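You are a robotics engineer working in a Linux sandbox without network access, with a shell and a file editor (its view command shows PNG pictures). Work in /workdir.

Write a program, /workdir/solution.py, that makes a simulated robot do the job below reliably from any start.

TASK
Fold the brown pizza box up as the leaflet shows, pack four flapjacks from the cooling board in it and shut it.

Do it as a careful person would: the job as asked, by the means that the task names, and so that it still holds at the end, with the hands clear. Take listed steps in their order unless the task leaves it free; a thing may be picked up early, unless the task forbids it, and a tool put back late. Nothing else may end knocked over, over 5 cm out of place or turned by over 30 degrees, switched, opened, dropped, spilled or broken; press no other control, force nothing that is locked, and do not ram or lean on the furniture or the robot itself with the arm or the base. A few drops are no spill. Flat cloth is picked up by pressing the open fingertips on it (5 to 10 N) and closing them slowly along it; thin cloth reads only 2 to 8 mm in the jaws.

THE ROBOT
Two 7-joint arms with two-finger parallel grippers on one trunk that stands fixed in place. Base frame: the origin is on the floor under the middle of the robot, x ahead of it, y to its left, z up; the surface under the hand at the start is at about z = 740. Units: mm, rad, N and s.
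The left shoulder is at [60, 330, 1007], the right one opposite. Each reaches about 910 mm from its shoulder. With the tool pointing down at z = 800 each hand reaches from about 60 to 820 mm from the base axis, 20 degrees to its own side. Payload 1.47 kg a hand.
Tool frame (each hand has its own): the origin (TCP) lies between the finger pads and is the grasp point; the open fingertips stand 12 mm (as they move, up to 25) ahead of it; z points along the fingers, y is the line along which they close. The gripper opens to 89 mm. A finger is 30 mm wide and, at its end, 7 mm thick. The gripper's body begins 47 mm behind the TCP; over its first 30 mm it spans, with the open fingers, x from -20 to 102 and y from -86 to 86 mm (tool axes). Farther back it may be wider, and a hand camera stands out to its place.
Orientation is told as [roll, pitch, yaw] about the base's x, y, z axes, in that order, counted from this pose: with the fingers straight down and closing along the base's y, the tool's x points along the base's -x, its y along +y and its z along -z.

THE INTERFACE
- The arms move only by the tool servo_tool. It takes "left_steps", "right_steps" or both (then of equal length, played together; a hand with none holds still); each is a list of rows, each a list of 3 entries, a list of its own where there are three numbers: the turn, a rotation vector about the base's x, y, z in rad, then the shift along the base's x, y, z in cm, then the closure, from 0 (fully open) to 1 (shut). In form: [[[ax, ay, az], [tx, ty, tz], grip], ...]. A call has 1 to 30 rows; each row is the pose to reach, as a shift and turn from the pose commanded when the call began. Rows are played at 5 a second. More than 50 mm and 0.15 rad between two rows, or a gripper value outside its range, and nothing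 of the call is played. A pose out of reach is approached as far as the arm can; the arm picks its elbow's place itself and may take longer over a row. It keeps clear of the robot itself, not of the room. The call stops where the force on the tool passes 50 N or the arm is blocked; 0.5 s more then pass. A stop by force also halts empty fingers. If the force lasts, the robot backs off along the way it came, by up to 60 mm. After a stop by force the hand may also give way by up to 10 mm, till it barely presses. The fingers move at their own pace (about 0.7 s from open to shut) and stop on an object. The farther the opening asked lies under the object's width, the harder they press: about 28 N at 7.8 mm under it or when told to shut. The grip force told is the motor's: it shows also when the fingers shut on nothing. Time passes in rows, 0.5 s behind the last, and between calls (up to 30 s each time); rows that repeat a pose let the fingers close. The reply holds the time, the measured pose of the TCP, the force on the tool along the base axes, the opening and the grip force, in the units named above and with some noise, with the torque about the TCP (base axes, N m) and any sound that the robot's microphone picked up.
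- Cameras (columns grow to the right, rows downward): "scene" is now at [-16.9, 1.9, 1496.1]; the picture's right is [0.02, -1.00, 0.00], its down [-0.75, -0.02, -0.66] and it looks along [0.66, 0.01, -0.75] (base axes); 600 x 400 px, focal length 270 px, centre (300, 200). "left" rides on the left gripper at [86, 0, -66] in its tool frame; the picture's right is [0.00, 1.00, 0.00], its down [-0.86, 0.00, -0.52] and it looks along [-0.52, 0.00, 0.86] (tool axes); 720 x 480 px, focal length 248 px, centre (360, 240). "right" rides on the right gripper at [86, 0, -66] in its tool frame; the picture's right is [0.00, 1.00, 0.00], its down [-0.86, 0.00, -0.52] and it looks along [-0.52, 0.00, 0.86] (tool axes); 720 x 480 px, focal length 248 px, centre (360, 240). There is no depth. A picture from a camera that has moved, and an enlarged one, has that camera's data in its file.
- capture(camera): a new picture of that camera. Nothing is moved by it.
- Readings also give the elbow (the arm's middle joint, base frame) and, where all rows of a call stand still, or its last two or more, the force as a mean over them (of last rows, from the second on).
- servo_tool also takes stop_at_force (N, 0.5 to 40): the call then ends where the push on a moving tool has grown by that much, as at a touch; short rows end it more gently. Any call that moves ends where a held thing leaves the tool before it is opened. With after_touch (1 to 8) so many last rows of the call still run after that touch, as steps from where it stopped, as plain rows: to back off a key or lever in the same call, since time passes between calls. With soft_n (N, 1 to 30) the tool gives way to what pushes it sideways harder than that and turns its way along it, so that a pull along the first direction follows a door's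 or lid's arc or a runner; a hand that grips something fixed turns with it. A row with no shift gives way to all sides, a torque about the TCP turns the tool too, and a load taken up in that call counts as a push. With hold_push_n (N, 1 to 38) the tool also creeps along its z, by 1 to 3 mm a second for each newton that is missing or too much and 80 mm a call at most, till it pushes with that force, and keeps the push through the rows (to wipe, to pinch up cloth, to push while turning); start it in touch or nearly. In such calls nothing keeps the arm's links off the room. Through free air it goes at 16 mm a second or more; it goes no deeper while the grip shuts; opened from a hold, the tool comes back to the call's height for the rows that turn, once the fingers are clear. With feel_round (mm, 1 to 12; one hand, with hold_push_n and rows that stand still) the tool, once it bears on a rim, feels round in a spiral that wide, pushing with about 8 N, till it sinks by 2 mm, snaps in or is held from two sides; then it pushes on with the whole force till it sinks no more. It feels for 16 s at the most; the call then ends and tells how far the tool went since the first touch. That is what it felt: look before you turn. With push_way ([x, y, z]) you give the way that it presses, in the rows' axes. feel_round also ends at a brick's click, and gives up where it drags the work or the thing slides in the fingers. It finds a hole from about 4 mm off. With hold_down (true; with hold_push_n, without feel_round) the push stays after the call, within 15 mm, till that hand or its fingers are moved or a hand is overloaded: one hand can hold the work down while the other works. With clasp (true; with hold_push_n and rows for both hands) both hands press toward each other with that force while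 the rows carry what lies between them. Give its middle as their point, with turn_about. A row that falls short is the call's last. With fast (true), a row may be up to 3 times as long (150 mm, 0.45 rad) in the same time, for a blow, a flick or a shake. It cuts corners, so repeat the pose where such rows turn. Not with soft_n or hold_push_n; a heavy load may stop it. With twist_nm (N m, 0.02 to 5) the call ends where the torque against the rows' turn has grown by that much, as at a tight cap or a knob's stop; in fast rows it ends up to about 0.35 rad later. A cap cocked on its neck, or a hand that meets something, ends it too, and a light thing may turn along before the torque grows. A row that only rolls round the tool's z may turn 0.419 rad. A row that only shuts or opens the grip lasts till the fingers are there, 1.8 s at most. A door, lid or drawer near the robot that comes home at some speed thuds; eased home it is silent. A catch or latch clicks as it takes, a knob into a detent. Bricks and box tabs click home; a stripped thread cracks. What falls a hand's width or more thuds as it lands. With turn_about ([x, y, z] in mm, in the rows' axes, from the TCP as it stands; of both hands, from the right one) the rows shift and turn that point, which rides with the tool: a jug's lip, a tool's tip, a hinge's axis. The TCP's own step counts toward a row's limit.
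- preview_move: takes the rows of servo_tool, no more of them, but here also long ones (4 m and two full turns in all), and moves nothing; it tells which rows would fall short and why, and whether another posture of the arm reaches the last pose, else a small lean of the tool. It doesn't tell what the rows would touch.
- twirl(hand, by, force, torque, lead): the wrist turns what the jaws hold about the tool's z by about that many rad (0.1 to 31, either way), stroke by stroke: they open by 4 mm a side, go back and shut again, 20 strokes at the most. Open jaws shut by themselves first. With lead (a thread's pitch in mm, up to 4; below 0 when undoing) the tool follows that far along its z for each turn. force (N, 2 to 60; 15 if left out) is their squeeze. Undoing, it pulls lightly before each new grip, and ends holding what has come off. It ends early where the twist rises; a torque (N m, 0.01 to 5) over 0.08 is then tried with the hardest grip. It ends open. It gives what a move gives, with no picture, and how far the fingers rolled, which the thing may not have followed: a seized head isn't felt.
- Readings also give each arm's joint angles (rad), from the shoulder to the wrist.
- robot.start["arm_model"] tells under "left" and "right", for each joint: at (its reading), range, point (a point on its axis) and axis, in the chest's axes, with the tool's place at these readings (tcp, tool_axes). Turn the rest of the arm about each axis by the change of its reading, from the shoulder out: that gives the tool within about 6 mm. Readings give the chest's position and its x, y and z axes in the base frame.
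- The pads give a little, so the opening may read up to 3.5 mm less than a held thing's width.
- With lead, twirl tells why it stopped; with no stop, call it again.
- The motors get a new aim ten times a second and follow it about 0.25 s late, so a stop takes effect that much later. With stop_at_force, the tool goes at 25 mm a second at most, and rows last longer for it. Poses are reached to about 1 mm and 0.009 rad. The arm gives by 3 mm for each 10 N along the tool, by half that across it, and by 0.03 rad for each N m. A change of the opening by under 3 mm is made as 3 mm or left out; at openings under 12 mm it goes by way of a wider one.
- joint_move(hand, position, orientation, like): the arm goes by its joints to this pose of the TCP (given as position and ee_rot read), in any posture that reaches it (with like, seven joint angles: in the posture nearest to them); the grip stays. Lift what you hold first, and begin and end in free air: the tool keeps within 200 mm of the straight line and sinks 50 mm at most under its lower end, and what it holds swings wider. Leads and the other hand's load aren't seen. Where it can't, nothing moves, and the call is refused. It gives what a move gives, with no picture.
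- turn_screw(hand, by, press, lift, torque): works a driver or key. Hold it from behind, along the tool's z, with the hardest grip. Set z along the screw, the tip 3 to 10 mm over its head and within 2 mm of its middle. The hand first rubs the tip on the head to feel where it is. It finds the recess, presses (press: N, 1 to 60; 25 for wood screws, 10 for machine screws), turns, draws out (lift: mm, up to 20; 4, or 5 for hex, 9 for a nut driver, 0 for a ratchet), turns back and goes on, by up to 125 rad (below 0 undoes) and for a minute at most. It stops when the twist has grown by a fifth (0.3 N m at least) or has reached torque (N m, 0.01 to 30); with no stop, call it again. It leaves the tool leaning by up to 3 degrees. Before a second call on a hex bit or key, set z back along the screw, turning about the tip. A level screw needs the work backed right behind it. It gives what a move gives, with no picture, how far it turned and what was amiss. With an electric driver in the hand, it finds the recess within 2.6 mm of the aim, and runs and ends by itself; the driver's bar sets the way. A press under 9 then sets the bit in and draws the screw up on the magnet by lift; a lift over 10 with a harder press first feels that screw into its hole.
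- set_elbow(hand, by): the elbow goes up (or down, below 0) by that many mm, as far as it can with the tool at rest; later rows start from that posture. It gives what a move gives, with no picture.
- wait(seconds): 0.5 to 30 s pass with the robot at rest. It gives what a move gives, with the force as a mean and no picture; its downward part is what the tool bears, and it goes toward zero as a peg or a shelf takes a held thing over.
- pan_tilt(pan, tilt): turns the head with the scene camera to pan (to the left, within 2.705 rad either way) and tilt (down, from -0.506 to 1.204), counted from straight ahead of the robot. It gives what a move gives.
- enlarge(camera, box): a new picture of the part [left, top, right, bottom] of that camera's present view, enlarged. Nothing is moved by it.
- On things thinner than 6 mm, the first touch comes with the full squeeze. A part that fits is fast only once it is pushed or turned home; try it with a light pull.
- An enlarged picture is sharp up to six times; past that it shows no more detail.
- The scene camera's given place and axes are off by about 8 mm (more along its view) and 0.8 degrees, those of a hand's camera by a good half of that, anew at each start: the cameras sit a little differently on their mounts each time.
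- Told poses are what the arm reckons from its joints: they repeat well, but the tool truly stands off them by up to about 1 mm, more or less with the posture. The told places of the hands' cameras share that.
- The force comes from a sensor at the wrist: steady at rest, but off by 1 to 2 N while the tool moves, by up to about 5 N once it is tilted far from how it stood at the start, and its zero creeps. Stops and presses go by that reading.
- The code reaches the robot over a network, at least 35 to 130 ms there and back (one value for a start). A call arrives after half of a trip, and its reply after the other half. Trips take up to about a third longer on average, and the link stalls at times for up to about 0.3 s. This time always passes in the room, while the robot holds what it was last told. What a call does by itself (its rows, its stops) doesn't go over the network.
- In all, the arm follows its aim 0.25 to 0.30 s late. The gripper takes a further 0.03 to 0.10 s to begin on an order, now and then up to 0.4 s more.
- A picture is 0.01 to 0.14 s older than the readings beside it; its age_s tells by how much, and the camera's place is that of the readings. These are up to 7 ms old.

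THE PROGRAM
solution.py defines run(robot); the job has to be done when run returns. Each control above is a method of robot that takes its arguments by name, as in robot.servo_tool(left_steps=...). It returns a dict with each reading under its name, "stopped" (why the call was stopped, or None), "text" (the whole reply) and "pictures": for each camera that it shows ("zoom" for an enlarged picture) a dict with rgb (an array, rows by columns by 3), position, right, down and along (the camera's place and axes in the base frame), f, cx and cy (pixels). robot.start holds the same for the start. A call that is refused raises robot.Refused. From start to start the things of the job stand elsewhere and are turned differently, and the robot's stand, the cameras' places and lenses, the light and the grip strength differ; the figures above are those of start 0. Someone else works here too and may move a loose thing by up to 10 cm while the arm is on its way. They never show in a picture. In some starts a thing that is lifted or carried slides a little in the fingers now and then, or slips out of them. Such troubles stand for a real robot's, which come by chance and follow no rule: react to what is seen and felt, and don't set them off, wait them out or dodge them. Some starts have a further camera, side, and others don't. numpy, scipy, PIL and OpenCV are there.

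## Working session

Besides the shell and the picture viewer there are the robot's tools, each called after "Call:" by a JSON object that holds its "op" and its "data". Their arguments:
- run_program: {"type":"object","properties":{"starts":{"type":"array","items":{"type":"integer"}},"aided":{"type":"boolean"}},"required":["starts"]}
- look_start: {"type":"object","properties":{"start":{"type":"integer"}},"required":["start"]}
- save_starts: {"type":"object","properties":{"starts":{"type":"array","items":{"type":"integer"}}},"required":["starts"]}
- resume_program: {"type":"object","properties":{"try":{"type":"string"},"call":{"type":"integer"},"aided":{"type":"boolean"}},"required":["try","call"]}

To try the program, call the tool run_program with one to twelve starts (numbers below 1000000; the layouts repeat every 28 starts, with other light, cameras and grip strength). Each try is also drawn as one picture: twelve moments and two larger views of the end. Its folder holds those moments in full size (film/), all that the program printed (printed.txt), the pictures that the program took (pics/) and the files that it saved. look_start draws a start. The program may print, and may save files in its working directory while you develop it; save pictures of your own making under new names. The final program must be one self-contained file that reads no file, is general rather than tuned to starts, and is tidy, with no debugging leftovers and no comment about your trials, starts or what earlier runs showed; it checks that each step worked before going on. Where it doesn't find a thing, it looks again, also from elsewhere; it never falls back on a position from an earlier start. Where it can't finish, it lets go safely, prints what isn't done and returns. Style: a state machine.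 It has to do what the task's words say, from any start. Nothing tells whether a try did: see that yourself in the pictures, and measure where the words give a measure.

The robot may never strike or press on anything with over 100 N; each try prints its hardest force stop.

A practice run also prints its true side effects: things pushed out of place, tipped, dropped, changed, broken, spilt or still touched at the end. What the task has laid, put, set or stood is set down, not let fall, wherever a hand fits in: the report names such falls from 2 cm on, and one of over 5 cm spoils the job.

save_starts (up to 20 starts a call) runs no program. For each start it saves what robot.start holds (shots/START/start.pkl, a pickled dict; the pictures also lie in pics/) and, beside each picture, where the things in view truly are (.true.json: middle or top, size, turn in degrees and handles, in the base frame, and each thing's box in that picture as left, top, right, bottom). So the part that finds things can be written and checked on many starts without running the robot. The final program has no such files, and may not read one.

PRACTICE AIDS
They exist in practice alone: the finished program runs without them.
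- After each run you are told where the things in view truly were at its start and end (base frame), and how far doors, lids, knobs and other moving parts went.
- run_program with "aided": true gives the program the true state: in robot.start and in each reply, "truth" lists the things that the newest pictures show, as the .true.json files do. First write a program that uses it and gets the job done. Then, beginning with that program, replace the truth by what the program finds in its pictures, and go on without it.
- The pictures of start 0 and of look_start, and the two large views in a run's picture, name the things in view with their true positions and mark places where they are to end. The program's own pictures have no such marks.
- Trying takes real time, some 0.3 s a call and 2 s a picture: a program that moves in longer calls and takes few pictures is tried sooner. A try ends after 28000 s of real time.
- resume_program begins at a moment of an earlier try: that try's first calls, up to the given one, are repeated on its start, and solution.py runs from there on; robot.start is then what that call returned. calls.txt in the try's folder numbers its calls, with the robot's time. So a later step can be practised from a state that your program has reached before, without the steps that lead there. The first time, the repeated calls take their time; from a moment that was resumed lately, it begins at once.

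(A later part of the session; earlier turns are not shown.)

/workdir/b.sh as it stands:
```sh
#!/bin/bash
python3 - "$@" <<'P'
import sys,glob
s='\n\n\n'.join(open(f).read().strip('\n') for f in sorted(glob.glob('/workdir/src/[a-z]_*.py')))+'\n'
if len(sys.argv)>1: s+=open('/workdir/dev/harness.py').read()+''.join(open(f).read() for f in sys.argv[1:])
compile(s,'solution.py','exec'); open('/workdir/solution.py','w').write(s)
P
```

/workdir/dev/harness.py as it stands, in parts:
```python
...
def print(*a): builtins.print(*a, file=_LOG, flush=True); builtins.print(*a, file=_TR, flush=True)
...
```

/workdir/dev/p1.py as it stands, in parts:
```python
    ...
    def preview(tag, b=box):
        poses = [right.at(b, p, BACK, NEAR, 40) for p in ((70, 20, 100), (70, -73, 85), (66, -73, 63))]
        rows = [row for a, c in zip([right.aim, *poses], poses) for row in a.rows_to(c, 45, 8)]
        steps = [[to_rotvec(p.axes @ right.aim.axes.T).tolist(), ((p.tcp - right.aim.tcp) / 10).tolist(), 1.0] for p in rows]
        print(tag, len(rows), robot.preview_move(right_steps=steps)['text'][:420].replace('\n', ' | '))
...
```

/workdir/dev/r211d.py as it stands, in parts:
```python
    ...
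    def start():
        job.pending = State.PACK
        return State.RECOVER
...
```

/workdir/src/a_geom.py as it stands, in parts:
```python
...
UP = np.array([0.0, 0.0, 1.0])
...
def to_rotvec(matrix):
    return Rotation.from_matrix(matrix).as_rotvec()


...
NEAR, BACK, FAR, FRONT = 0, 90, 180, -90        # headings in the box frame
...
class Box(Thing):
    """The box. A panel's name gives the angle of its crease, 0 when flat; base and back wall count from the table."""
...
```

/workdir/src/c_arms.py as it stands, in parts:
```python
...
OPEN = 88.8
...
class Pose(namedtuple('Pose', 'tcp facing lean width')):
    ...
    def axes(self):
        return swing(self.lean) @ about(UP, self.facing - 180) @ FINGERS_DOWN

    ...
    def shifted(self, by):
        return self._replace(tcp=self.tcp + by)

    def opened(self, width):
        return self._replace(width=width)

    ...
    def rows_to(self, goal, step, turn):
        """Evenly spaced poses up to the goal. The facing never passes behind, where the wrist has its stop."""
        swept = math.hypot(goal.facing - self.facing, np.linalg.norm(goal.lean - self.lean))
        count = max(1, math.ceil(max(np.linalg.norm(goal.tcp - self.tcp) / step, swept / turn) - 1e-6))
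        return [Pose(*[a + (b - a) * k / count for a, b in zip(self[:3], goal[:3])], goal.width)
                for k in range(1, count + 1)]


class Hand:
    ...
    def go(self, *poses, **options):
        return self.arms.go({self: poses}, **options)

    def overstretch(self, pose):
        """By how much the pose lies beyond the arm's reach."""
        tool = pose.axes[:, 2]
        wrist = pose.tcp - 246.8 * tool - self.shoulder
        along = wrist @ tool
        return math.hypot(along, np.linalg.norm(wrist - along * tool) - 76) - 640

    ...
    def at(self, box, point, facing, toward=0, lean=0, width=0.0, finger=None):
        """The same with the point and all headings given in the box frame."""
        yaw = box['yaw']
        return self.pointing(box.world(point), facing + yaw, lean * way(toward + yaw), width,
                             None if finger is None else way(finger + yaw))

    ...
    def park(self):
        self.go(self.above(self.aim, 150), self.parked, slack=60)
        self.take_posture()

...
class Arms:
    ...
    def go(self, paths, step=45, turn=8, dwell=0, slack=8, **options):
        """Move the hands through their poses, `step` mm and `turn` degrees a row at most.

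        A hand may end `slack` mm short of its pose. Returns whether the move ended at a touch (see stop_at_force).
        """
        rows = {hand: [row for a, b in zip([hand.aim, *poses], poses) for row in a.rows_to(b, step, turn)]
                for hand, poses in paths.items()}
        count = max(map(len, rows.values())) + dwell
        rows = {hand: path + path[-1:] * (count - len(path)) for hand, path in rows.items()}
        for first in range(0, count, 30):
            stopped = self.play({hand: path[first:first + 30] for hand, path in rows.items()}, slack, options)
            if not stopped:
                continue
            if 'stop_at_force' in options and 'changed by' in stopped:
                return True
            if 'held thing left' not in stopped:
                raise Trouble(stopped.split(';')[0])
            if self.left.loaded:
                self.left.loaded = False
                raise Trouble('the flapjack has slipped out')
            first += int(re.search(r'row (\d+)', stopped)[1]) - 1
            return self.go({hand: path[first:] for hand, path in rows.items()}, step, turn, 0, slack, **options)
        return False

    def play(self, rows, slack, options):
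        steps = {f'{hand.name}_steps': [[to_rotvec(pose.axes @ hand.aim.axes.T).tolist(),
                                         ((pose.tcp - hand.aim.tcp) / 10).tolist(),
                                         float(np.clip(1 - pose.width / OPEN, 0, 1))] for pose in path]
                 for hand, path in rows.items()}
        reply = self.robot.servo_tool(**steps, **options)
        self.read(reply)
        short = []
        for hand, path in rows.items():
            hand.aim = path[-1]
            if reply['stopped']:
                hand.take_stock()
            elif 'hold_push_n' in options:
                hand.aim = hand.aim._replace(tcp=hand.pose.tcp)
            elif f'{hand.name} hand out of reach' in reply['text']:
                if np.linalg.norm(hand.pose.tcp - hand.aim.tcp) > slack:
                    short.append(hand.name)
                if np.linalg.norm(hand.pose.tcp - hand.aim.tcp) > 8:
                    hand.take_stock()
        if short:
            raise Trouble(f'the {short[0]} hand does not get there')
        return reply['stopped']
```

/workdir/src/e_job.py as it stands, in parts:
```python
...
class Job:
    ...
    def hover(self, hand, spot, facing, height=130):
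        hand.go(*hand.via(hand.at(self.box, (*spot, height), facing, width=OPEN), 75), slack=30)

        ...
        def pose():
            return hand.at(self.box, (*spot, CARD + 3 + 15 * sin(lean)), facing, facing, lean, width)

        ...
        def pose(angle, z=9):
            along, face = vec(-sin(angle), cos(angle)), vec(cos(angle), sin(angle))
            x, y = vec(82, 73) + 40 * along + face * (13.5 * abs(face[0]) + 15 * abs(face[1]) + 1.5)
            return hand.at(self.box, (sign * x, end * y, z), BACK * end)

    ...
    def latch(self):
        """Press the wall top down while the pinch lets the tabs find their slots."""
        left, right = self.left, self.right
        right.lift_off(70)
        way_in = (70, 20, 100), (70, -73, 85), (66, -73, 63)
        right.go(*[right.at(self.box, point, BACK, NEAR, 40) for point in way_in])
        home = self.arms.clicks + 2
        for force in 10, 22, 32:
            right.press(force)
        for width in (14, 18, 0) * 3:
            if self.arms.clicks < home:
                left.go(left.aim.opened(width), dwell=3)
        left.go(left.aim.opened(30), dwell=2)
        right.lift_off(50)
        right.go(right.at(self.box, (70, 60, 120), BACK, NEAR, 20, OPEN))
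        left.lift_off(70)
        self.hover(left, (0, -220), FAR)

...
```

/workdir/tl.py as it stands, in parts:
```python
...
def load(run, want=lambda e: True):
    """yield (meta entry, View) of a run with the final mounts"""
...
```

```bash
cd /workdir && cat > solution.py <<'E'
def run(robot):
    print(robot.start['text'])
E
python3 - <<'P'
import json,glob,numpy as np
for f in sorted(glob.glob('/workdir/runs/083_start224/pics/*.json')):
    n=int(f.split('/')[-1][:3])
    if 120<n<185:
        d=json.load(open(f)); print(f.split('/')[-1], np.round(d.get('position')).tolist(), np.round(d.get('along'),2).tolist())
P
grep -c . runs/076_start200/log.txt; head -30 runs/076_start200/log.txt | cut -c1-260; cat runs/075_start200/printed.txt
```

```text
121_left.json [517.0, -38.0, 910.0] [-0.13, -0.65, -0.75]
122_right.json [432.0, -442.0, 910.0] [0.13, 0.64, -0.75]
124_left.json [671.0, -42.0, 890.0] [-0.36, -0.55, -0.75]
125_right.json [392.0, -420.0, 890.0] [0.38, 0.54, -0.75]
132_left.json [672.0, -41.0, 820.0] [-0.37, -0.54, -0.75]
133_right.json [392.0, -419.0, 819.0] [0.39, 0.53, -0.75]
143_scene.json [-17.0, -0.0, 1496.0] [0.66, -0.0, -0.75]
144_zoom.json [-17.0, -0.0, 1496.0] [0.66, -0.0, -0.75]
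146_right.json [496.0, -357.0, 1049.0] [-0.0, 0.51, -0.86]
150_left.json [493.0, -111.0, 1044.0] [0.03, -0.55, -0.83]
154_left.json [632.0, -16.0, 890.0] [-0.36, -0.55, -0.75]
155_right.json [433.0, -439.0, 890.0] [0.36, 0.55, -0.75]
161_left.json [606.0, -1.0, 819.0] [-0.29, -0.59, -0.75]
162_right.json [451.0, -441.0, 819.0] [0.3, 0.58, -0.76]
165_left.json [486.0, 59.0, 819.0] [0.04, -0.66, -0.75]
166_right.json [572.0, -400.0, 820.0] [-0.03, 0.65, -0.76]
168_left.json [482.0, 60.0, 910.0] [0.03, -0.66, -0.75]
169_right.json [571.0, -399.0, 908.0] [-0.04, 0.66, -0.75]
171_left.json [648.0, 35.0, 890.0] [-0.2, -0.63, -0.75]
172_right.json [464.0, -490.0, 889.0] [0.2, 0.63, -0.75]
179_left.json [622.0, 52.0, 819.0] [-0.12, -0.65, -0.75]
180_right.json [490.0, -490.0, 820.0] [0.13, 0.64, -0.76]
182_left.json [527.0, 110.0, 819.0] [0.14, -0.65, -0.75]
183_right.json [619.0, -441.0, 820.0] [-0.12, 0.64, -0.76]
70
   got [-1.937, 1.234, 2.281, 2.157, -0.859, 1.906, 1.257] [ 369.9  469.7 1037.5] [0.1, 0.0, -0.1] [2.1, 592.0, 1135.9] | [ 551.4 -334.1  929.8] [-0.1, 0.1, 0.2] None
   got [-1.937, 1.234, 2.281, 2.157, -0.859, 1.906, 1.257] [ 369.9  469.8 1037.5] [0.2, 0.0, 0.1] [2.1, 592.0, 1135.9] | [ 552.2 -104.8  850.4] [0.1, -0.1, -0.2] None
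   got [-1.937, 1.234, 2.281, 2.159, -0.859, 1.906, 1.257] [ 369.9  469.8 1037.5] [0.2, 0.0, 0.0] [2.1, 592.0, 1135.9] | [ 551.8 -151.1 1000.1] [0.1, 0.1, 0.2] None
   got [-1.937, 1.234, 2.281, 2.157, -0.859, 1.906, 1.257] [ 370.   469.8 1037.4] [0.1, 0.0, -0.1] [2.1, 592.0, 1135.9] | [ 551.  -260.2  859.9] [0.3, 0.3, 0.2] None
   got [-1.939, 1.234, 2.281, 2.159, -0.859, 1.906, 1.257] [ 369.9  469.8 1037.5] [0.0, 0.1, 0.1] [2.1, 592.0, 1135.9] | [ 370.9 -469.7 1037.6] [0.1, 0.1, 0.1] None
   got [-0.176, 0.761, 1.14, 1.47, -0.696, 1.361, 2.58] [551.2  -8.5 929.6] [0.2, 0.4, 0.0] [283.0, 321.0, 1203.9] | [ 370.8 -469.8 1037.6] [-0.1, 0.2, 0.1] None
   got [0.501, 1.169, 0.885, 0.761, -0.817, 1.382, 2.642] [ 552.5 -198.5  850.6] [0.1, -0.1, -0.1] [288.0, 157.9, 1090.9] | [ 370.9 -469.6 1037.5] [0.3, 0.1, -0.1] None
   got [0.435, 1.0, 1.084, 0.747, -0.899, 1.517, 1.08] [ 551.6 -190.6  999.5] [0.1, -0.3, 0.0] [276.1, 179.0, 1145.1] | [ 370.9 -469.6 1037.5] [0.1, 0.1, 0.0] None
   got [0.021, 1.023, 1.152, 1.311, -0.922, 1.365, 1.143] [551.4 -81.7 859.7] [0.2, -0.1, 0.1] [320.1, 277.1, 1142.0] | [ 370.9 -469.7 1037.5] [0.2, 0.3, 0.2] None
   got [-2.07, 1.093, 2.265, 2.175, -0.766, 1.778, 1.15] [ 369.8  469.4 1037.6] [-0.1, 0.1, 0.2] [-22.0, 563.8, 1172.1] | [ 371.  -469.4 1037.5] [-0.1, -0.2, 0.4] None
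   plan left 15 tip [ 370.   470.  1037.6] [627.   12.1 815.6] facing 45..70 lean [0. 0. 0.] [3.4 9.4 0. ] over -67
   plan right 15 tip [ 370.  -470.  1037.6] [ 467.1 -334.8  815.6] facing -45..-110 lean [0. 0. 0.] [-3.4 -9.4  0. ] over -313
   got [-0.199, 1.028, 1.042, 1.346, -0.731, 1.173, 2.061] [627.   12.3 816. ] [0.1, -0.3, 0.2] [327.8, 338.0, 1136.0] | [ 467.6 -333.9  815.5] [-0.1, 0.2, 0.4] None
   plan left 2 tip [627.3  11.9 783.6] [627.5  11.6 751.6] facing 70..70 lean [3.4 9.4 0. ] [3.4 9.4 0. ] over -71
   plan right 2 tip [ 466.6 -334.7  783.6] [ 466.  -334.6  751.6] facing -110..-110 lean [-3.4 -9.4  0. ] [-3.4 -9.4  0. ] over -323
   got [-0.176, 1.117, 0.976, 1.361, -0.78, 1.072, 2.058] [626.9  12.  751.2] [0.2, -0.2, 0.2] [340.1, 335.1, 1108.9] | [ 466.6 -334.3  751.6] [-0.3, 0.4, 0.3] None
   got [-0.169, 1.124, 0.967, 1.358, -0.78, 1.065, 2.056] [627.8  11.5 746.4] [0.3, -0.3, 0.7] [340.0, 333.7, 1107.0] | [ 466.9 -334.4  751.8] [-0.2, 0.4, 0.3] stopped in row 5 (left hand): the force on the tool changed by as much as was asked; the commanded p
   got [-0.169, 1.124, 0.967, 1.358, -0.78, 1.065, 2.056] [627.7  11.5 746.4] [0.1, 0.0, 0.4] [340.0, 333.7, 1107.0] | [ 467.  -334.   745.5] [-0.2, 0.1, 0.7] stopped in row 6 (right hand): the force on the tool changed by as much as was asked; the commanded p
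   plan left 2 tip [627.5  11.6 741.4] [627.5  11.6 741.4] facing 70..70 lean [3.4 9.4 0. ] [3.4 9.4 0. ] over -71
   plan right 2 tip [ 466.  -334.6  740.5] [ 466.  -334.6  740.5] facing -110..-110 lean [-3.4 -9.4  0. ] [-3.4 -9.4  0. ] over -323
   got [-0.166, 1.124, 0.963, 1.356, -0.78, 1.063, 2.058] [627.8  11.5 746.1] [-2.8, 1.9, 7.4] [341.1, 333.1, 1106.9] | [ 466.9 -334.1  745.1] [-1.1, 0.9, 10.3] None
   plan left 6 tip [614.8  -3.4 739.4] [561.5  -5.9 739.4] facing 70..76 lean [3.4 9.4 0. ] [2.4 9.7 0. ] over -127
   plan right 6 tip [ 454.9 -350.3  738.5] [ 436.3 -366.8  738.5] facing -110..-104 lean [-3.4 -9.4  0. ] [-2.4 -9.7  0. ] over -342
   got [-0.236, 0.993, 0.976, 1.667, -0.815, 0.894, 2.32] [566.2  -6.5 745.9] [3.7, -0.3, 7.5] [324.2, 348.9, 1142.8] | [ 435.2 -363.4  745.1] [-5.5, 5.1, 17.1] None
   plan left 10 tip [550.1  -7.8 738.4] [452.2 -36.7 737.4] facing 79..104 lean [1.9 9.8 0. ] [-2.4  9.7  0. ] over -217
   plan right 10 tip [ 449.3 -381.1  737.9] [ 511.5 -414.1  737.9] facing -98..-76 lean [-1.5 -9.9  0. ] [ 2.4 -9.7  0. ] over -235
   got [-0.115, 0.675, 0.841, 2.075, -0.766, 0.559, 3.035] [457.1 -36.1 743.3] [4.7, 2.1, 9.1] [274.1, 314.9, 1213.9] | [ 512.3 -414.6  744.7] [-4.1, -0.1, 15.4] None
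   plan left 3 tip [452.2 -36.7 753.6] [452.2 -36.7 835.6] facing 104..104 lean [-2.4  9.7  0. ] [-2.4  9.7  0. ] over -209
   plan right 3 tip [ 511.5 -414.1  753.6] [ 511.5 -414.1  835.6] facing -76..-76 lean [ 2.4 -9.7  0. ] [ 2.4 -9.7  0. ] over -222
   got [-0.176, 0.41, 0.941, 2.091, -0.367, 0.679, 2.789] [451.4 -36.8 835.7] [0.2, -0.4, 0.2] [210.9, 314.0, 1263.0] | [ 511.4 -415.1  836. ] [0.0, -0.2, 0.3] None
While folding the sides up: stopped in row 10 (left hand): the force on the tool passed its limit at 50 N (the readings are from after the stop).
The box is folded, packed and shut.
```

Call:
{"op": "resume_program", "data": {"try": "083_start224", "call": 114}}

```text
start 224: the program ran to its end; ended at 130 s after 0 calls; force stops 1, the hardest at 50 N; side effects: bake box right front ear is still touched; picture: runs/086_start224/film.png
truly, at the start (base frame, mm): brown pizza box middle [599.0, -243.0, 741.0], turned 6.0 degrees; flapjack middle [563.0, 287.0, 759.0], turned -95.0 degrees; brown pizza box inside top [598.0, -241.0, 743.0], turned 6.0 degrees; flapjack middle [717.0, 285.0, 759.0], turned -92.0 degrees; flapjack middle [485.0, 264.0, 759.0], turned -88.0 degrees; flapjack middle [639.0, 262.0, 759.0], turned -85.0 degrees; brown pizza box left side middle [493.0, -255.0, 741.0], turned to -0.0 degrees (shut 90.0, open 0.0); brown pizza box left back ear middle [483.0, -155.0, 741.0], turned to 0.0 degrees (shut 90.0, open 0.0); brown pizza box back wall middle [588.0, -143.0, 741.0], turned to -0.0 degrees (shut 90.0, open 0.0); brown pizza box left front ear middle [505.0, -356.0, 741.0], turned to -0.0 degrees (shut 90.0, open 0.0); brown pizza box left lid wing middle [482.0, -55.0, 741.0], turned to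 0.0 degrees (shut 90.0, open 0.0); brown pizza box front wall middle [610.0, -343.0, 741.0], turned to -0.0 degrees (shut 90.0, open 0.0); brown pizza box lid middle [577.0, -48.0, 741.0], turned to 0.0 degrees (shut 90.0, open 0.0); brown pizza box wall top middle [612.0, -370.0, 741.0], turned to -0.0 degrees (shut 90.0, open 0.0); brown pizza box right side middle [704.0, -231.0, 741.0], turned to -0.0 degrees (shut 90.0, open 0.0); brown pizza box right back ear middle [692.0, -132.0, 741.0], turned to 0.0 degrees (shut 90.0, open 0.0)
truly, at the end (base frame, mm): brown pizza box middle [531.0, -228.0, 742.0], turned 114.0 degrees; flapjack middle [563.0, 287.0, 759.0], turned -95.0 degrees; brown pizza box inside top [529.0, -229.0, 743.0], turned 114.0 degrees; flapjack middle [717.0, 285.0, 759.0], turned -92.0 degrees; flapjack middle [485.0, 264.0, 759.0], turned -88.0 degrees; flapjack middle [639.0, 262.0, 759.0], turned -85.0 degrees; brown pizza box left back ear middle [483.0, -366.0, 742.0], turned to 0.0 degrees (shut 90.0, open 0.0); brown pizza box right front ear middle [581.0, -90.0, 742.0], turned to 0.0 degrees (shut 90.0, open 0.0); brown pizza box right side middle [488.0, -132.0, 742.0], turned to -0.0 degrees (shut 90.0, open 0.0); brown pizza box left side middle [574.0, -325.0, 741.0], turned to -0.0 degrees (shut 90.0, open 0.0); brown pizza box back wall middle [439.0, -270.0, 742.0], turned to 0.0 degrees (shut 90.0, open 0.0); brown pizza box left lid wing middle [388.0, -397.0, 742.0], turned to 0.0 degrees (shut 90.0, open 0.0); brown pizza box front wall middle [623.0, -187.0, 742.0], turned to 0.0 degrees (shut 90.0, open 0.0); brown pizza box wall top middle [648.0, -176.0, 742.0], turned to 0.0 degrees (shut 90.0, open 0.0);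 brown pizza box inner wall middle [672.0, -165.0, 742.0], turned to 0.0 degrees (shut 90.0, open 0.0); brown pizza box lid middle [352.0, -309.0, 742.0], turned to -0.0 degrees (shut 90.0, open 0.0)
truly, parts that move: brown pizza box left side turns from 90 (shut) to 0 (open) degrees: -0 at the start, -0 to -0 on the way, -0 at the end; brown pizza box left back ear turns from 90 (shut) to 0 (open) degrees: 0 at the start, 0 to 0.2 on the way, 0 at the end; brown pizza box back wall turns from 90 (shut) to 0 (open) degrees: -0 at the start, -0 to 0.1 on the way, 0 at the end; brown pizza box left front ear turns from 90 (shut) to 0 (open) degrees: -0 at the start, -0 to 0.1 on the way, 0.1 at the end; brown pizza box left lid wing turns from 90 (shut) to 0 (open) degrees: 0 at the start, 0 to 0 on the way, 0 at the end; brown pizza box front wall turns from 90 (shut) to 0 (open) degrees: -0 at the start, -0 to -0 on the way, 0 at the end; brown pizza box lid turns from 90 (shut) to 0 (open) degrees: 0 at the start, -0.1 to 0 on the way, -0 at the end; brown pizza box wall top turns from 90 (shut) to 0 (open) degrees: -0 at the start, -0 to -0 on the way, 0 at the end
time_s: 130.4
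left_position: [575.6, -94.4, 769.9]
left_ee_rot: [0.019, -0.178, -1.834]
left_force: [0.1, 0.9, 1.8]
left_torque: [0.05, 0.02, 0.01]
left_width: 0.0
left_grip_force: 22.8
left_joint angles: [0.08, 1.073, 0.852, 1.358, -0.707, 0.951, 2.297]
left_elbow: [330.0, 268.8, 1115.9]
right_position: [484.2, -357.8, 769.6]
right_ee_rot: [0.005, -0.166, 1.299]
right_force: [-0.5, 1.1, 1.5]
right_torque: [-0.08, -0.05, -0.01]
right_width: 0.0
right_grip_force: 22.7
right_joint angles: [-1.391, 0.686, 1.204, 2.377, -0.824, 0.661, 2.271]
right_elbow: [143.9, -518.0, 1222.0]
left joints allow a turn about the tool's z of: [5.411, -1.396]
right joints allow a turn about the tool's z of: [1.396, -5.585]
chest position: [0.1, 0.1, 1006.9]
chest axes: [[1.0, 0.0001, -0.0001], [-0.0001, 1.0, 0.0], [0.0001, 0.0, 1.0]]
head pan, tilt: [0.0, 0.85]
stops so far: 1, the hardest at 50 N
stopped in row 4 (right hand): the force on the tool passed its limit at 50 N (the readings are from after the stop); the commanded pose is now the measured one
```

```bash
cd /workdir && ./b.sh && md5sum solution.py
```

```text
6d072f10fb1a390de6dd010741f5ccab  solution.py
```

```bash
cd /workdir && python3 - <<'P'
def sub(path, old, new):
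    s = open(path).read(); assert s.count(old) == 1, (path, old); open(path, 'w').write(s.replace(old, new))
A = 'src/c_arms.py'
sub(A, '''    def overstretch(self, pose):''', '''    def rows(self, poses, step=45, turn=8):
        return [row for a, b in zip([self.aim, *poses], poses) for row in a.rows_to(b, step, turn)]

    def steps(self, rows):
        """The rows as the robot takes them: turn and shift from the present aim, and closure."""
        return [[to_rotvec(pose.axes @ self.aim.axes.T).tolist(), ((pose.tcp - self.aim.tcp) / 10).tolist(),
                 float(np.clip(1 - pose.width / OPEN, 0, 1))] for pose in rows]

    def free_joints(self, *poses):
        """Raise the elbow a little at a time while a joint would meet its stop on the way through these poses."""
        robot, steps = self.arms.robot, {f'{self.name}_steps': self.steps(self.rows(poses))}
        for _ in range(2):
            if 'at its end' not in robot.preview_move(**steps)['text']:
                return
            self.arms.read(robot.set_elbow(hand=self.name, by=40))

    def overstretch(self, pose):''')
sub(A, '''        rows = {hand: [row for a, b in zip([hand.aim, *poses], poses) for row in a.rows_to(b, step, turn)]
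                for hand, poses in paths.items()}
''', '''        rows = {hand: hand.rows(poses, step, turn) for hand, poses in paths.items()}
''')
sub(A, '''        steps = {f'{hand.name}_steps': [[to_rotvec(pose.axes @ hand.aim.axes.T).tolist(),
                                         ((pose.tcp - hand.aim.tcp) / 10).tolist(),
                                         float(np.clip(1 - pose.width / OPEN, 0, 1))] for pose in path]
                 for hand, path in rows.items()}
''', '''        steps = {f'{hand.name}_steps': hand.steps(path) for hand, path in rows.items()}
''')
sub('src/e_job.py', '''        way_in = (70, 20, 100), (70, -73, 85), (66, -73, 63)
        right.go(*[right.at(self.box, point, BACK, NEAR, 40) for point in way_in])
''', '''        way_in = [right.at(self.box, point, BACK, NEAR, 40) for point in ((70, 20, 100), (70, -73, 85), (66, -73, 63))]
        right.free_joints(*way_in, way_in[-1].shifted(-12 * UP))
        right.go(*way_in)
''')
P
cat > dev/p2.py <<'E'


def run(robot):
    job = Job(robot); arms = job.arms; right, left = job.right, job.left
    job.box = Box(x=533.0, y=-83.0, yaw=179.5)
    right.aim = right.pose.opened(56); left.aim = left.pose.opened(0)
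    read = arms.read
    def reading(r):
        read(r); print(r['right_position'], r['right_joint angles'], r['right_elbow'], r['right_force'], 'clicks', arms.clicks, r['stopped'])
    arms.read = reading
    lift = right.lift_off
    def once(*a): right.lift_off = lift
    right.lift_off = once
    job.latch()
    job.hover(right, (0, 20), BACK)
    right.park()
E
./b.sh && awk 'length>120' solution.py | wc -l && cp solution.py final_088.py && python3 - <<'P'
s=open('/workdir/final_088.py').read()+open('/workdir/dev/p2.py').read()
compile(s,'x','exec'); open('/workdir/solution.py','w').write(s)
P
```

```text
0
```

Call:
{"op": "resume_program", "data": {"try": "083_start221", "call": 152}}

```text
start 221: the program ran to its end; ended at 297 s after 17 calls; force stops 0; side effects: none; picture: runs/087_start221/film.png
truly, at the start (base frame, mm): brown pizza box middle [577.0, -100.0, 741.0], turned 159.0 degrees; flapjack middle [571.0, 300.0, 759.0], turned 87.0 degrees; brown pizza box inside top [576.0, -101.0, 743.0], turned 159.0 degrees; flapjack middle [491.0, 289.0, 759.0], turned 79.0 degrees; flapjack middle [643.0, 264.0, 759.0], turned 77.0 degrees; flapjack middle [723.0, 275.0, 759.0], turned 83.0 degrees; brown pizza box right side middle [478.0, -61.0, 741.0], turned to -0.0 degrees (shut 90.0, open 0.0); brown pizza box right back ear middle [442.0, -155.0, 741.0], turned to 0.0 degrees (shut 90.0, open 0.0); brown pizza box back wall middle [540.0, -194.0, 741.0], turned to -0.0 degrees (shut 90.0, open 0.0); brown pizza box right front ear middle [516.0, 34.0, 741.0], turned to -0.0 degrees (shut 90.0, open 0.0); brown pizza box right lid wing middle [415.0, -251.0, 741.0], turned to 0.0 degrees (shut 90.0, open 0.0);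 brown pizza box front wall middle [613.0, -6.0, 741.0], turned to -0.0 degrees (shut 90.0, open 0.0); brown pizza box lid middle [505.0, -283.0, 741.0], turned to 0.0 degrees (shut 90.0, open 0.0); brown pizza box wall top middle [623.0, 20.0, 741.0], turned to -0.0 degrees (shut 90.0, open 0.0); cooling board middle [607.0, 282.0, 745.0], turned 81.0 degrees; brown pizza box inner wall middle [633.0, 45.0, 741.0], turned to 0.0 degrees (shut 90.0, open 0.0)
truly, at the end (base frame, mm): brown pizza box middle [533.0, -82.0, 742.0], turned 179.0 degrees; flapjack middle [571.0, 300.0, 759.0], turned 87.0 degrees; brown pizza box inside top [533.0, -84.0, 743.0], turned 179.0 degrees; flapjack middle [491.0, 289.0, 759.0], turned 79.0 degrees; flapjack middle [643.0, 264.0, 759.0], turned 77.0 degrees; flapjack middle [723.0, 275.0, 759.0], turned 83.0 degrees; brown pizza box wall top middle [534.0, -8.0, 790.0], turned to 85.5 degrees (shut 90.0, open 0.0); brown pizza box front wall middle [534.0, -5.0, 766.0], turned to 89.4 degrees (shut 90.0, open 0.0); brown pizza box inner wall middle [534.0, -12.0, 766.0], turned to 93.6 degrees (shut 90.0, open 0.0); brown pizza box right front ear middle [482.0, -8.0, 766.0], turned to 89.6 degrees (shut 90.0, open 0.0); brown pizza box left front ear middle [587.0, -9.0, 766.0], turned to 89.6 degrees (shut 90.0, open 0.0); cooling board middle [607.0, 282.0, 745.0], turned 81.0 degrees; brown pizza box right side middle [452.0, -81.0, 766.0], turned to 89.0 degrees (shut 90.0, open 0.0); brown pizza box left side middle [615.0, -83.0, 766.0], turned to 89.0 degrees (shut 90.0, open 0.0); brown pizza box right back ear middle [478.0, -153.0, 766.0], turned to 92.3 degrees (shut 90.0, open 0.0); brown pizza box left back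 ear middle [588.0, -154.0, 766.0], turned to 93.5 degrees (shut 90.0, open 0.0)
truly, parts that move: brown pizza box right side turns from 90 (shut) to 0 (open) degrees: -0 at the start, -0 to 89 on the way, 89 at the end; brown pizza box right back ear turns from 90 (shut) to 0 (open) degrees: 0 at the start, 0 to 92.4 on the way, 92.3 at the end; brown pizza box back wall turns from 90 (shut) to 0 (open) degrees: -0 at the start, -1.5 to -0 on the way, -0 at the end; brown pizza box right front ear turns from 90 (shut) to 0 (open) degrees: -0 at the start, -0 to 89.6 on the way, 89.6 at the end; brown pizza box right lid wing turns from 90 (shut) to 0 (open) degrees: 0 at the start, 0 to 0 on the way, 0 at the end; brown pizza box front wall turns from 90 (shut) to 0 (open) degrees: -0 at the start, -0 to 90.5 on the way, 89.4 at the end; brown pizza box lid turns from 90 (shut) to 0 (open) degrees: 0 at the start, -0.5 to 0.1 on the way, 0 at the end; brown pizza box wall top turns from 90 (shut) to 0 (open) degrees: -0 at the start, -0 to 85.5 on the way, 85.5 at the end
[451.8, -8.8, 821.8] [2.012, 0.62, -1.204, 2.484, -0.227, -0.005, 2.81] [25.0, -140.9, 1234.0] [-0.5, -0.1, -0.2] clicks 0 None
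[451.9, -9.3, 813.7] [1.991, 0.649, -1.176, 2.485, -0.211, -0.035, 2.824] [25.0, -134.1, 1228.1] [-3.8, -2.1, 9.6] clicks 0 None
[452.3, -8.5, 812.9] [1.991, 0.66, -1.175, 2.485, -0.202, -0.044, 2.827] [24.0, -132.1, 1226.0] [-7.8, -4.0, 23.0] clicks 0 None
[452.7, -8.1, 812.3] [1.993, 0.667, -1.173, 2.485, -0.194, -0.047, 2.833] [23.0, -130.1, 1224.8] [-8.3, -5.5, 31.2] clicks 0 None
[453.0, -6.7, 812.2] [1.988, 0.668, -1.168, 2.482, -0.194, -0.051, 2.833] [24.0, -130.0, 1224.0] [-7.4, -3.2, 30.9] clicks 0 None
[453.4, -6.7, 812.2] [1.986, 0.668, -1.168, 2.482, -0.194, -0.054, 2.833] [24.1, -128.8, 1223.9] [-6.7, -3.2, 30.5] clicks 0 None
[453.8, -7.6, 811.7] [1.986, 0.672, -1.168, 2.484, -0.194, -0.056, 2.833] [24.1, -128.8, 1223.9] [-6.1, -4.5, 30.1] clicks 0 None
[454.2, -7.1, 810.5] [1.981, 0.675, -1.162, 2.482, -0.192, -0.059, 2.834] [24.9, -128.2, 1222.8] [-6.0, -4.0, 31.9] clicks 2 None
[454.4, -6.9, 810.4] [1.979, 0.675, -1.161, 2.48, -0.192, -0.059, 2.834] [25.1, -127.9, 1222.0] [-5.6, -3.4, 31.4] clicks 2 None
[453.7, -8.2, 844.1] [2.098, 0.595, -1.279, 2.485, -0.096, 0.045, 2.674] [14.2, -151.9, 1241.0] [-0.8, -0.2, -0.6] clicks 2 None
[458.1, -142.3, 871.0] [2.613, 0.206, -2.108, 2.585, 0.007, 0.358, 2.094] [54.1, -274.1, 1299.1] [-0.4, -0.2, -0.6] clicks 2 None
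[458.4, -141.9, 871.5] [2.611, 0.208, -2.105, 2.585, 0.007, 0.358, 2.098] [54.1, -274.1, 1299.1] [-0.4, 0.1, -0.4] clicks 2 None
[458.1, -141.9, 871.6] [2.613, 0.208, -2.107, 2.585, 0.009, 0.358, 2.096] [53.1, -274.1, 1299.0] [-0.7, -0.1, -0.5] clicks 2 None
[532.8, -103.1, 882.1] [2.698, -0.464, -2.142, 1.93, -0.464, 1.0, 2.354] [221.1, -356.8, 1256.0] [-0.9, -0.2, -0.5] clicks 2 None
[369.2, -469.8, 1050.5] [2.147, 0.538, -2.704, 2.246, 0.229, 1.396, 0.131] [19.1, -226.2, 1282.9] [-0.8, 0.0, -0.7] clicks 2 None
[369.9, -470.1, 1050.2] [-1.939, 1.232, 2.283, 2.159, -0.86, 1.902, 1.257] [1.8, -592.0, 1137.0] [-0.6, -0.4, -0.6] clicks 2 None
```

```bash
cd /workdir && ./b.sh && md5sum solution.py final_088.py && diff final_083.py solution.py
```

```text
802cb4dc189465fe46847d443da7a20a  solution.py
802cb4dc189465fe46847d443da7a20a  final_088.py
625a626,641
>     def rows(self, poses, step=45, turn=8):
>         return [row for a, b in zip([self.aim, *poses], poses) for row in a.rows_to(b, step, turn)]
> 
>     def steps(self, rows):
>         """The rows as the robot takes them: turn and shift from the present aim, and closure."""
>         return [[to_rotvec(pose.axes @ self.aim.axes.T).tolist(), ((pose.tcp - self.aim.tcp) / 10).tolist(),
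>                  float(np.clip(1 - pose.width / OPEN, 0, 1))] for pose in rows]
> 
>     def free_joints(self, *poses):
>         """Raise the elbow a little at a time while a joint would meet its stop on the way through these poses."""
>         robot, steps = self.arms.robot, {f'{self.name}_steps': self.steps(self.rows(poses))}
>         for _ in range(2):
>             if 'at its end' not in robot.preview_move(**steps)['text']:
>                 return
>             self.arms.read(robot.set_elbow(hand=self.name, by=40))
> 
744,745c760
<         rows = {hand: [row for a, b in zip([hand.aim, *poses], poses) for row in a.rows_to(b, step, turn)]
<                 for hand, poses in paths.items()}
---
>         rows = {hand: hand.rows(poses, step, turn) for hand, poses in paths.items()}
764,767c779
<         steps = {f'{hand.name}_steps': [[to_rotvec(pose.axes @ hand.aim.axes.T).tolist(),
<                                          ((pose.tcp - hand.aim.tcp) / 10).tolist(),
<                                          float(np.clip(1 - pose.width / OPEN, 0, 1))] for pose in path]
<                  for hand, path in rows.items()}
---
>         steps = {f'{hand.name}_steps': hand.steps(path) for hand, path in rows.items()}
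1362,1363c1374,1376
<         way_in = (70, 20, 100), (70, -73, 85), (66, -73, 63)
<         right.go(*[right.at(self.box, point, BACK, NEAR, 40) for point in way_in])
---
>         way_in = [right.at(self.box, point, BACK, NEAR, 40) for point in ((70, 20, 100), (70, -73, 85), (66, -73, 63))]
>         right.free_joints(*way_in, way_in[-1].shifted(-12 * UP))
>         right.go(*way_in)
```

```bash
cd /workdir && sed -i 's/Box(x=533.0, y=-83.0, yaw=179.5)/Box(x=533.0, y=-80.0, yaw=179.0)/' dev/p2.py && python3 - <<'P'
p=open('/workdir/dev/p2.py').read().replace("    job.latch()\n", '''    preview = robot.preview_move
    class Wrapped:
        def __getattr__(self, name): return getattr(robot, name)
        def preview_move(self, **k):
            r = preview(**k); print('preview:', r['text'][:200].replace('\\n', ' | ')); return r
    arms.robot = Wrapped()
    job.latch()
''')
s=open('/workdir/final_088.py').read()+p
compile(s,'x','exec'); open('/workdir/solution.py','w').write(s)
P
```

```text
(no output)
```

Call:
{"op": "resume_program", "data": {"try": "083_start221", "call": 152}}

```text
start 221: the program ran to its end; ended at 289 s after 15 calls; force stops 0; side effects: none; picture: runs/088_start221/film.png
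truly, at the start (base frame, mm): brown pizza box middle [577.0, -100.0, 741.0], turned 159.0 degrees; flapjack middle [571.0, 300.0, 759.0], turned 87.0 degrees; brown pizza box inside top [576.0, -101.0, 743.0], turned 159.0 degrees; flapjack middle [491.0, 289.0, 759.0], turned 79.0 degrees; flapjack middle [643.0, 264.0, 759.0], turned 77.0 degrees; flapjack middle [723.0, 275.0, 759.0], turned 83.0 degrees; brown pizza box right side middle [478.0, -61.0, 741.0], turned to -0.0 degrees (shut 90.0, open 0.0); brown pizza box right back ear middle [442.0, -155.0, 741.0], turned to 0.0 degrees (shut 90.0, open 0.0); brown pizza box back wall middle [540.0, -194.0, 741.0], turned to -0.0 degrees (shut 90.0, open 0.0); brown pizza box right front ear middle [516.0, 34.0, 741.0], turned to -0.0 degrees (shut 90.0, open 0.0); brown pizza box right lid wing middle [415.0, -251.0, 741.0], turned to 0.0 degrees (shut 90.0, open 0.0); brown pizza box front wall middle [613.0, -6.0, 741.0], turned to -0.0 degrees (shut 90.0, open 0.0); brown pizza box lid middle [505.0, -283.0, 741.0], turned to 0.0 degrees (shut 90.0, open 0.0); brown pizza box wall top middle [623.0, 20.0, 741.0], turned to -0.0 degrees (shut 90.0, open 0.0); cooling board middle [607.0, 282.0, 745.0], turned 81.0 degrees; brown pizza box inner wall middle [633.0, 45.0, 741.0], turned to 0.0 degrees (shut 90.0, open 0.0)
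truly, at the end (base frame, mm): brown pizza box middle [533.0, -82.0, 742.0], turned 179.0 degrees; flapjack middle [571.0, 300.0, 759.0], turned 87.0 degrees; brown pizza box inside top [533.0, -84.0, 743.0], turned 179.0 degrees; flapjack middle [491.0, 289.0, 759.0], turned 79.0 degrees; flapjack middle [643.0, 264.0, 759.0], turned 77.0 degrees; flapjack middle [723.0, 275.0, 759.0], turned 83.0 degrees; brown pizza box wall top middle [534.0, -9.0, 790.0], turned to 86.5 degrees (shut 90.0, open 0.0); brown pizza box front wall middle [534.0, -5.0, 766.0], turned to 89.4 degrees (shut 90.0, open 0.0); brown pizza box inner wall middle [534.0, -13.0, 766.0], turned to 92.6 degrees (shut 90.0, open 0.0); brown pizza box left front ear middle [587.0, -9.0, 766.0], turned to 89.6 degrees (shut 90.0, open 0.0); brown pizza box right front ear middle [481.0, -8.0, 766.0], turned to 89.6 degrees (shut 90.0, open 0.0); cooling board middle [607.0, 282.0, 745.0], turned 81.0 degrees; brown pizza box left side middle [615.0, -83.0, 766.0], turned to 89.1 degrees (shut 90.0, open 0.0); brown pizza box right side middle [451.0, -81.0, 766.0], turned to 89.1 degrees (shut 90.0, open 0.0); brown pizza box left back ear middle [588.0, -154.0, 766.0], turned to 93.5 degrees (shut 90.0, open 0.0); brown pizza box right back ear middle [478.0, -154.0, 766.0], turned to 92.3 degrees (shut 90.0, open 0.0)
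truly, parts that move: brown pizza box right side turns from 90 (shut) to 0 (open) degrees: -0 at the start, -0 to 89.1 on the way, 89.1 at the end; brown pizza box right back ear turns from 90 (shut) to 0 (open) degrees: 0 at the start, 0 to 92.4 on the way, 92.3 at the end; brown pizza box back wall turns from 90 (shut) to 0 (open) degrees: -0 at the start, -1.1 to -0 on the way, -0 at the end; brown pizza box right front ear turns from 90 (shut) to 0 (open) degrees: -0 at the start, -0 to 89.6 on the way, 89.6 at the end; brown pizza box right lid wing turns from 90 (shut) to 0 (open) degrees: 0 at the start, 0 to 0 on the way, 0 at the end; brown pizza box front wall turns from 90 (shut) to 0 (open) degrees: -0 at the start, -0 to 90.5 on the way, 89.4 at the end; brown pizza box lid turns from 90 (shut) to 0 (open) degrees: 0 at the start, -0.2 to 0.1 on the way, 0 at the end; brown pizza box wall top turns from 90 (shut) to 0 (open) degrees: -0 at the start, -0 to 87.8 on the way, 86.5 at the end
preview: right hand would fall short: row 11, 12 (row 11: joint 2, 7 at its end (1 is at the shoulder); short by 23.0 mm and 0.017 rad; another posture of the arm reaches the last pose)
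[527.4, -117.0, 822.7] [-0.873, 0.745, 1.175, 2.211, -0.326, 0.517, 2.0] [234.1, -463.1, 1209.0] [-0.8, -0.2, -0.2] clicks 0 None
preview: every row is in reach
[452.5, -5.1, 821.4] [2.037, 0.665, -1.169, 2.475, 0.082, 0.005, 2.583] [14.9, -132.0, 1225.0] [-0.8, 0.0, -0.2] clicks 0 None
[452.3, -5.2, 813.7] [2.014, 0.684, -1.14, 2.473, 0.093, -0.016, 2.592] [16.0, -126.8, 1220.2] [-3.4, -2.1, 9.5] clicks 0 None
[452.4, -4.6, 813.1] [2.014, 0.693, -1.136, 2.473, 0.099, -0.024, 2.595] [15.9, -125.2, 1217.9] [-6.7, -3.2, 21.6] clicks 0 None
[452.7, -4.1, 811.0] [2.009, 0.703, -1.127, 2.47, 0.106, -0.03, 2.601] [14.9, -123.0, 1216.1] [-10.4, -6.0, 31.3] clicks 2 None
[453.4, -2.9, 810.4] [2.004, 0.705, -1.122, 2.468, 0.11, -0.038, 2.602] [16.0, -122.0, 1214.9] [-8.4, -3.8, 31.1] clicks 2 None
[453.4, -4.1, 845.2] [2.117, 0.63, -1.262, 2.471, 0.096, 0.065, 2.536] [6.1, -146.0, 1233.9] [-1.1, 0.1, -0.8] clicks 2 None
[457.7, -139.0, 871.3] [2.546, 0.232, -2.025, 2.583, 0.077, 0.358, 2.061] [49.0, -266.1, 1296.9] [-0.7, 0.0, 0.0] clicks 2 None
[457.7, -139.1, 871.5] [2.541, 0.236, -2.018, 2.583, 0.073, 0.36, 2.066] [49.1, -265.2, 1297.1] [-0.8, -0.1, -0.2] clicks 2 None
[457.7, -138.7, 871.4] [2.539, 0.236, -2.016, 2.581, 0.073, 0.36, 2.066] [49.1, -265.2, 1297.1] [-1.0, 0.0, -0.6] clicks 2 None
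[532.8, -99.7, 882.9] [2.663, -0.504, -2.082, 1.922, -0.524, 1.023, 2.403] [227.1, -365.0, 1251.0] [-0.4, -0.1, -0.5] clicks 2 None
[369.9, -469.8, 1050.8] [1.007, -1.035, -0.871, 2.185, -0.726, 1.724, 1.112] [-32.0, -550.0, 1186.3] [-0.9, -0.4, -0.2] clicks 2 None
[369.7, -469.9, 1050.7] [-1.939, 1.227, 2.279, 2.154, -0.855, 1.904, 1.253] [2.0, -591.1, 1138.1] [-0.7, -0.2, -0.5] clicks 2 None
```

```bash
cd /workdir && ./b.sh && md5sum solution.py
```

```text
802cb4dc189465fe46847d443da7a20a  solution.py
```

```bash
cd /workdir && md5sum solution.py final_088.py
```

```text
802cb4dc189465fe46847d443da7a20a  solution.py
802cb4dc189465fe46847d443da7a20a  final_088.py
```

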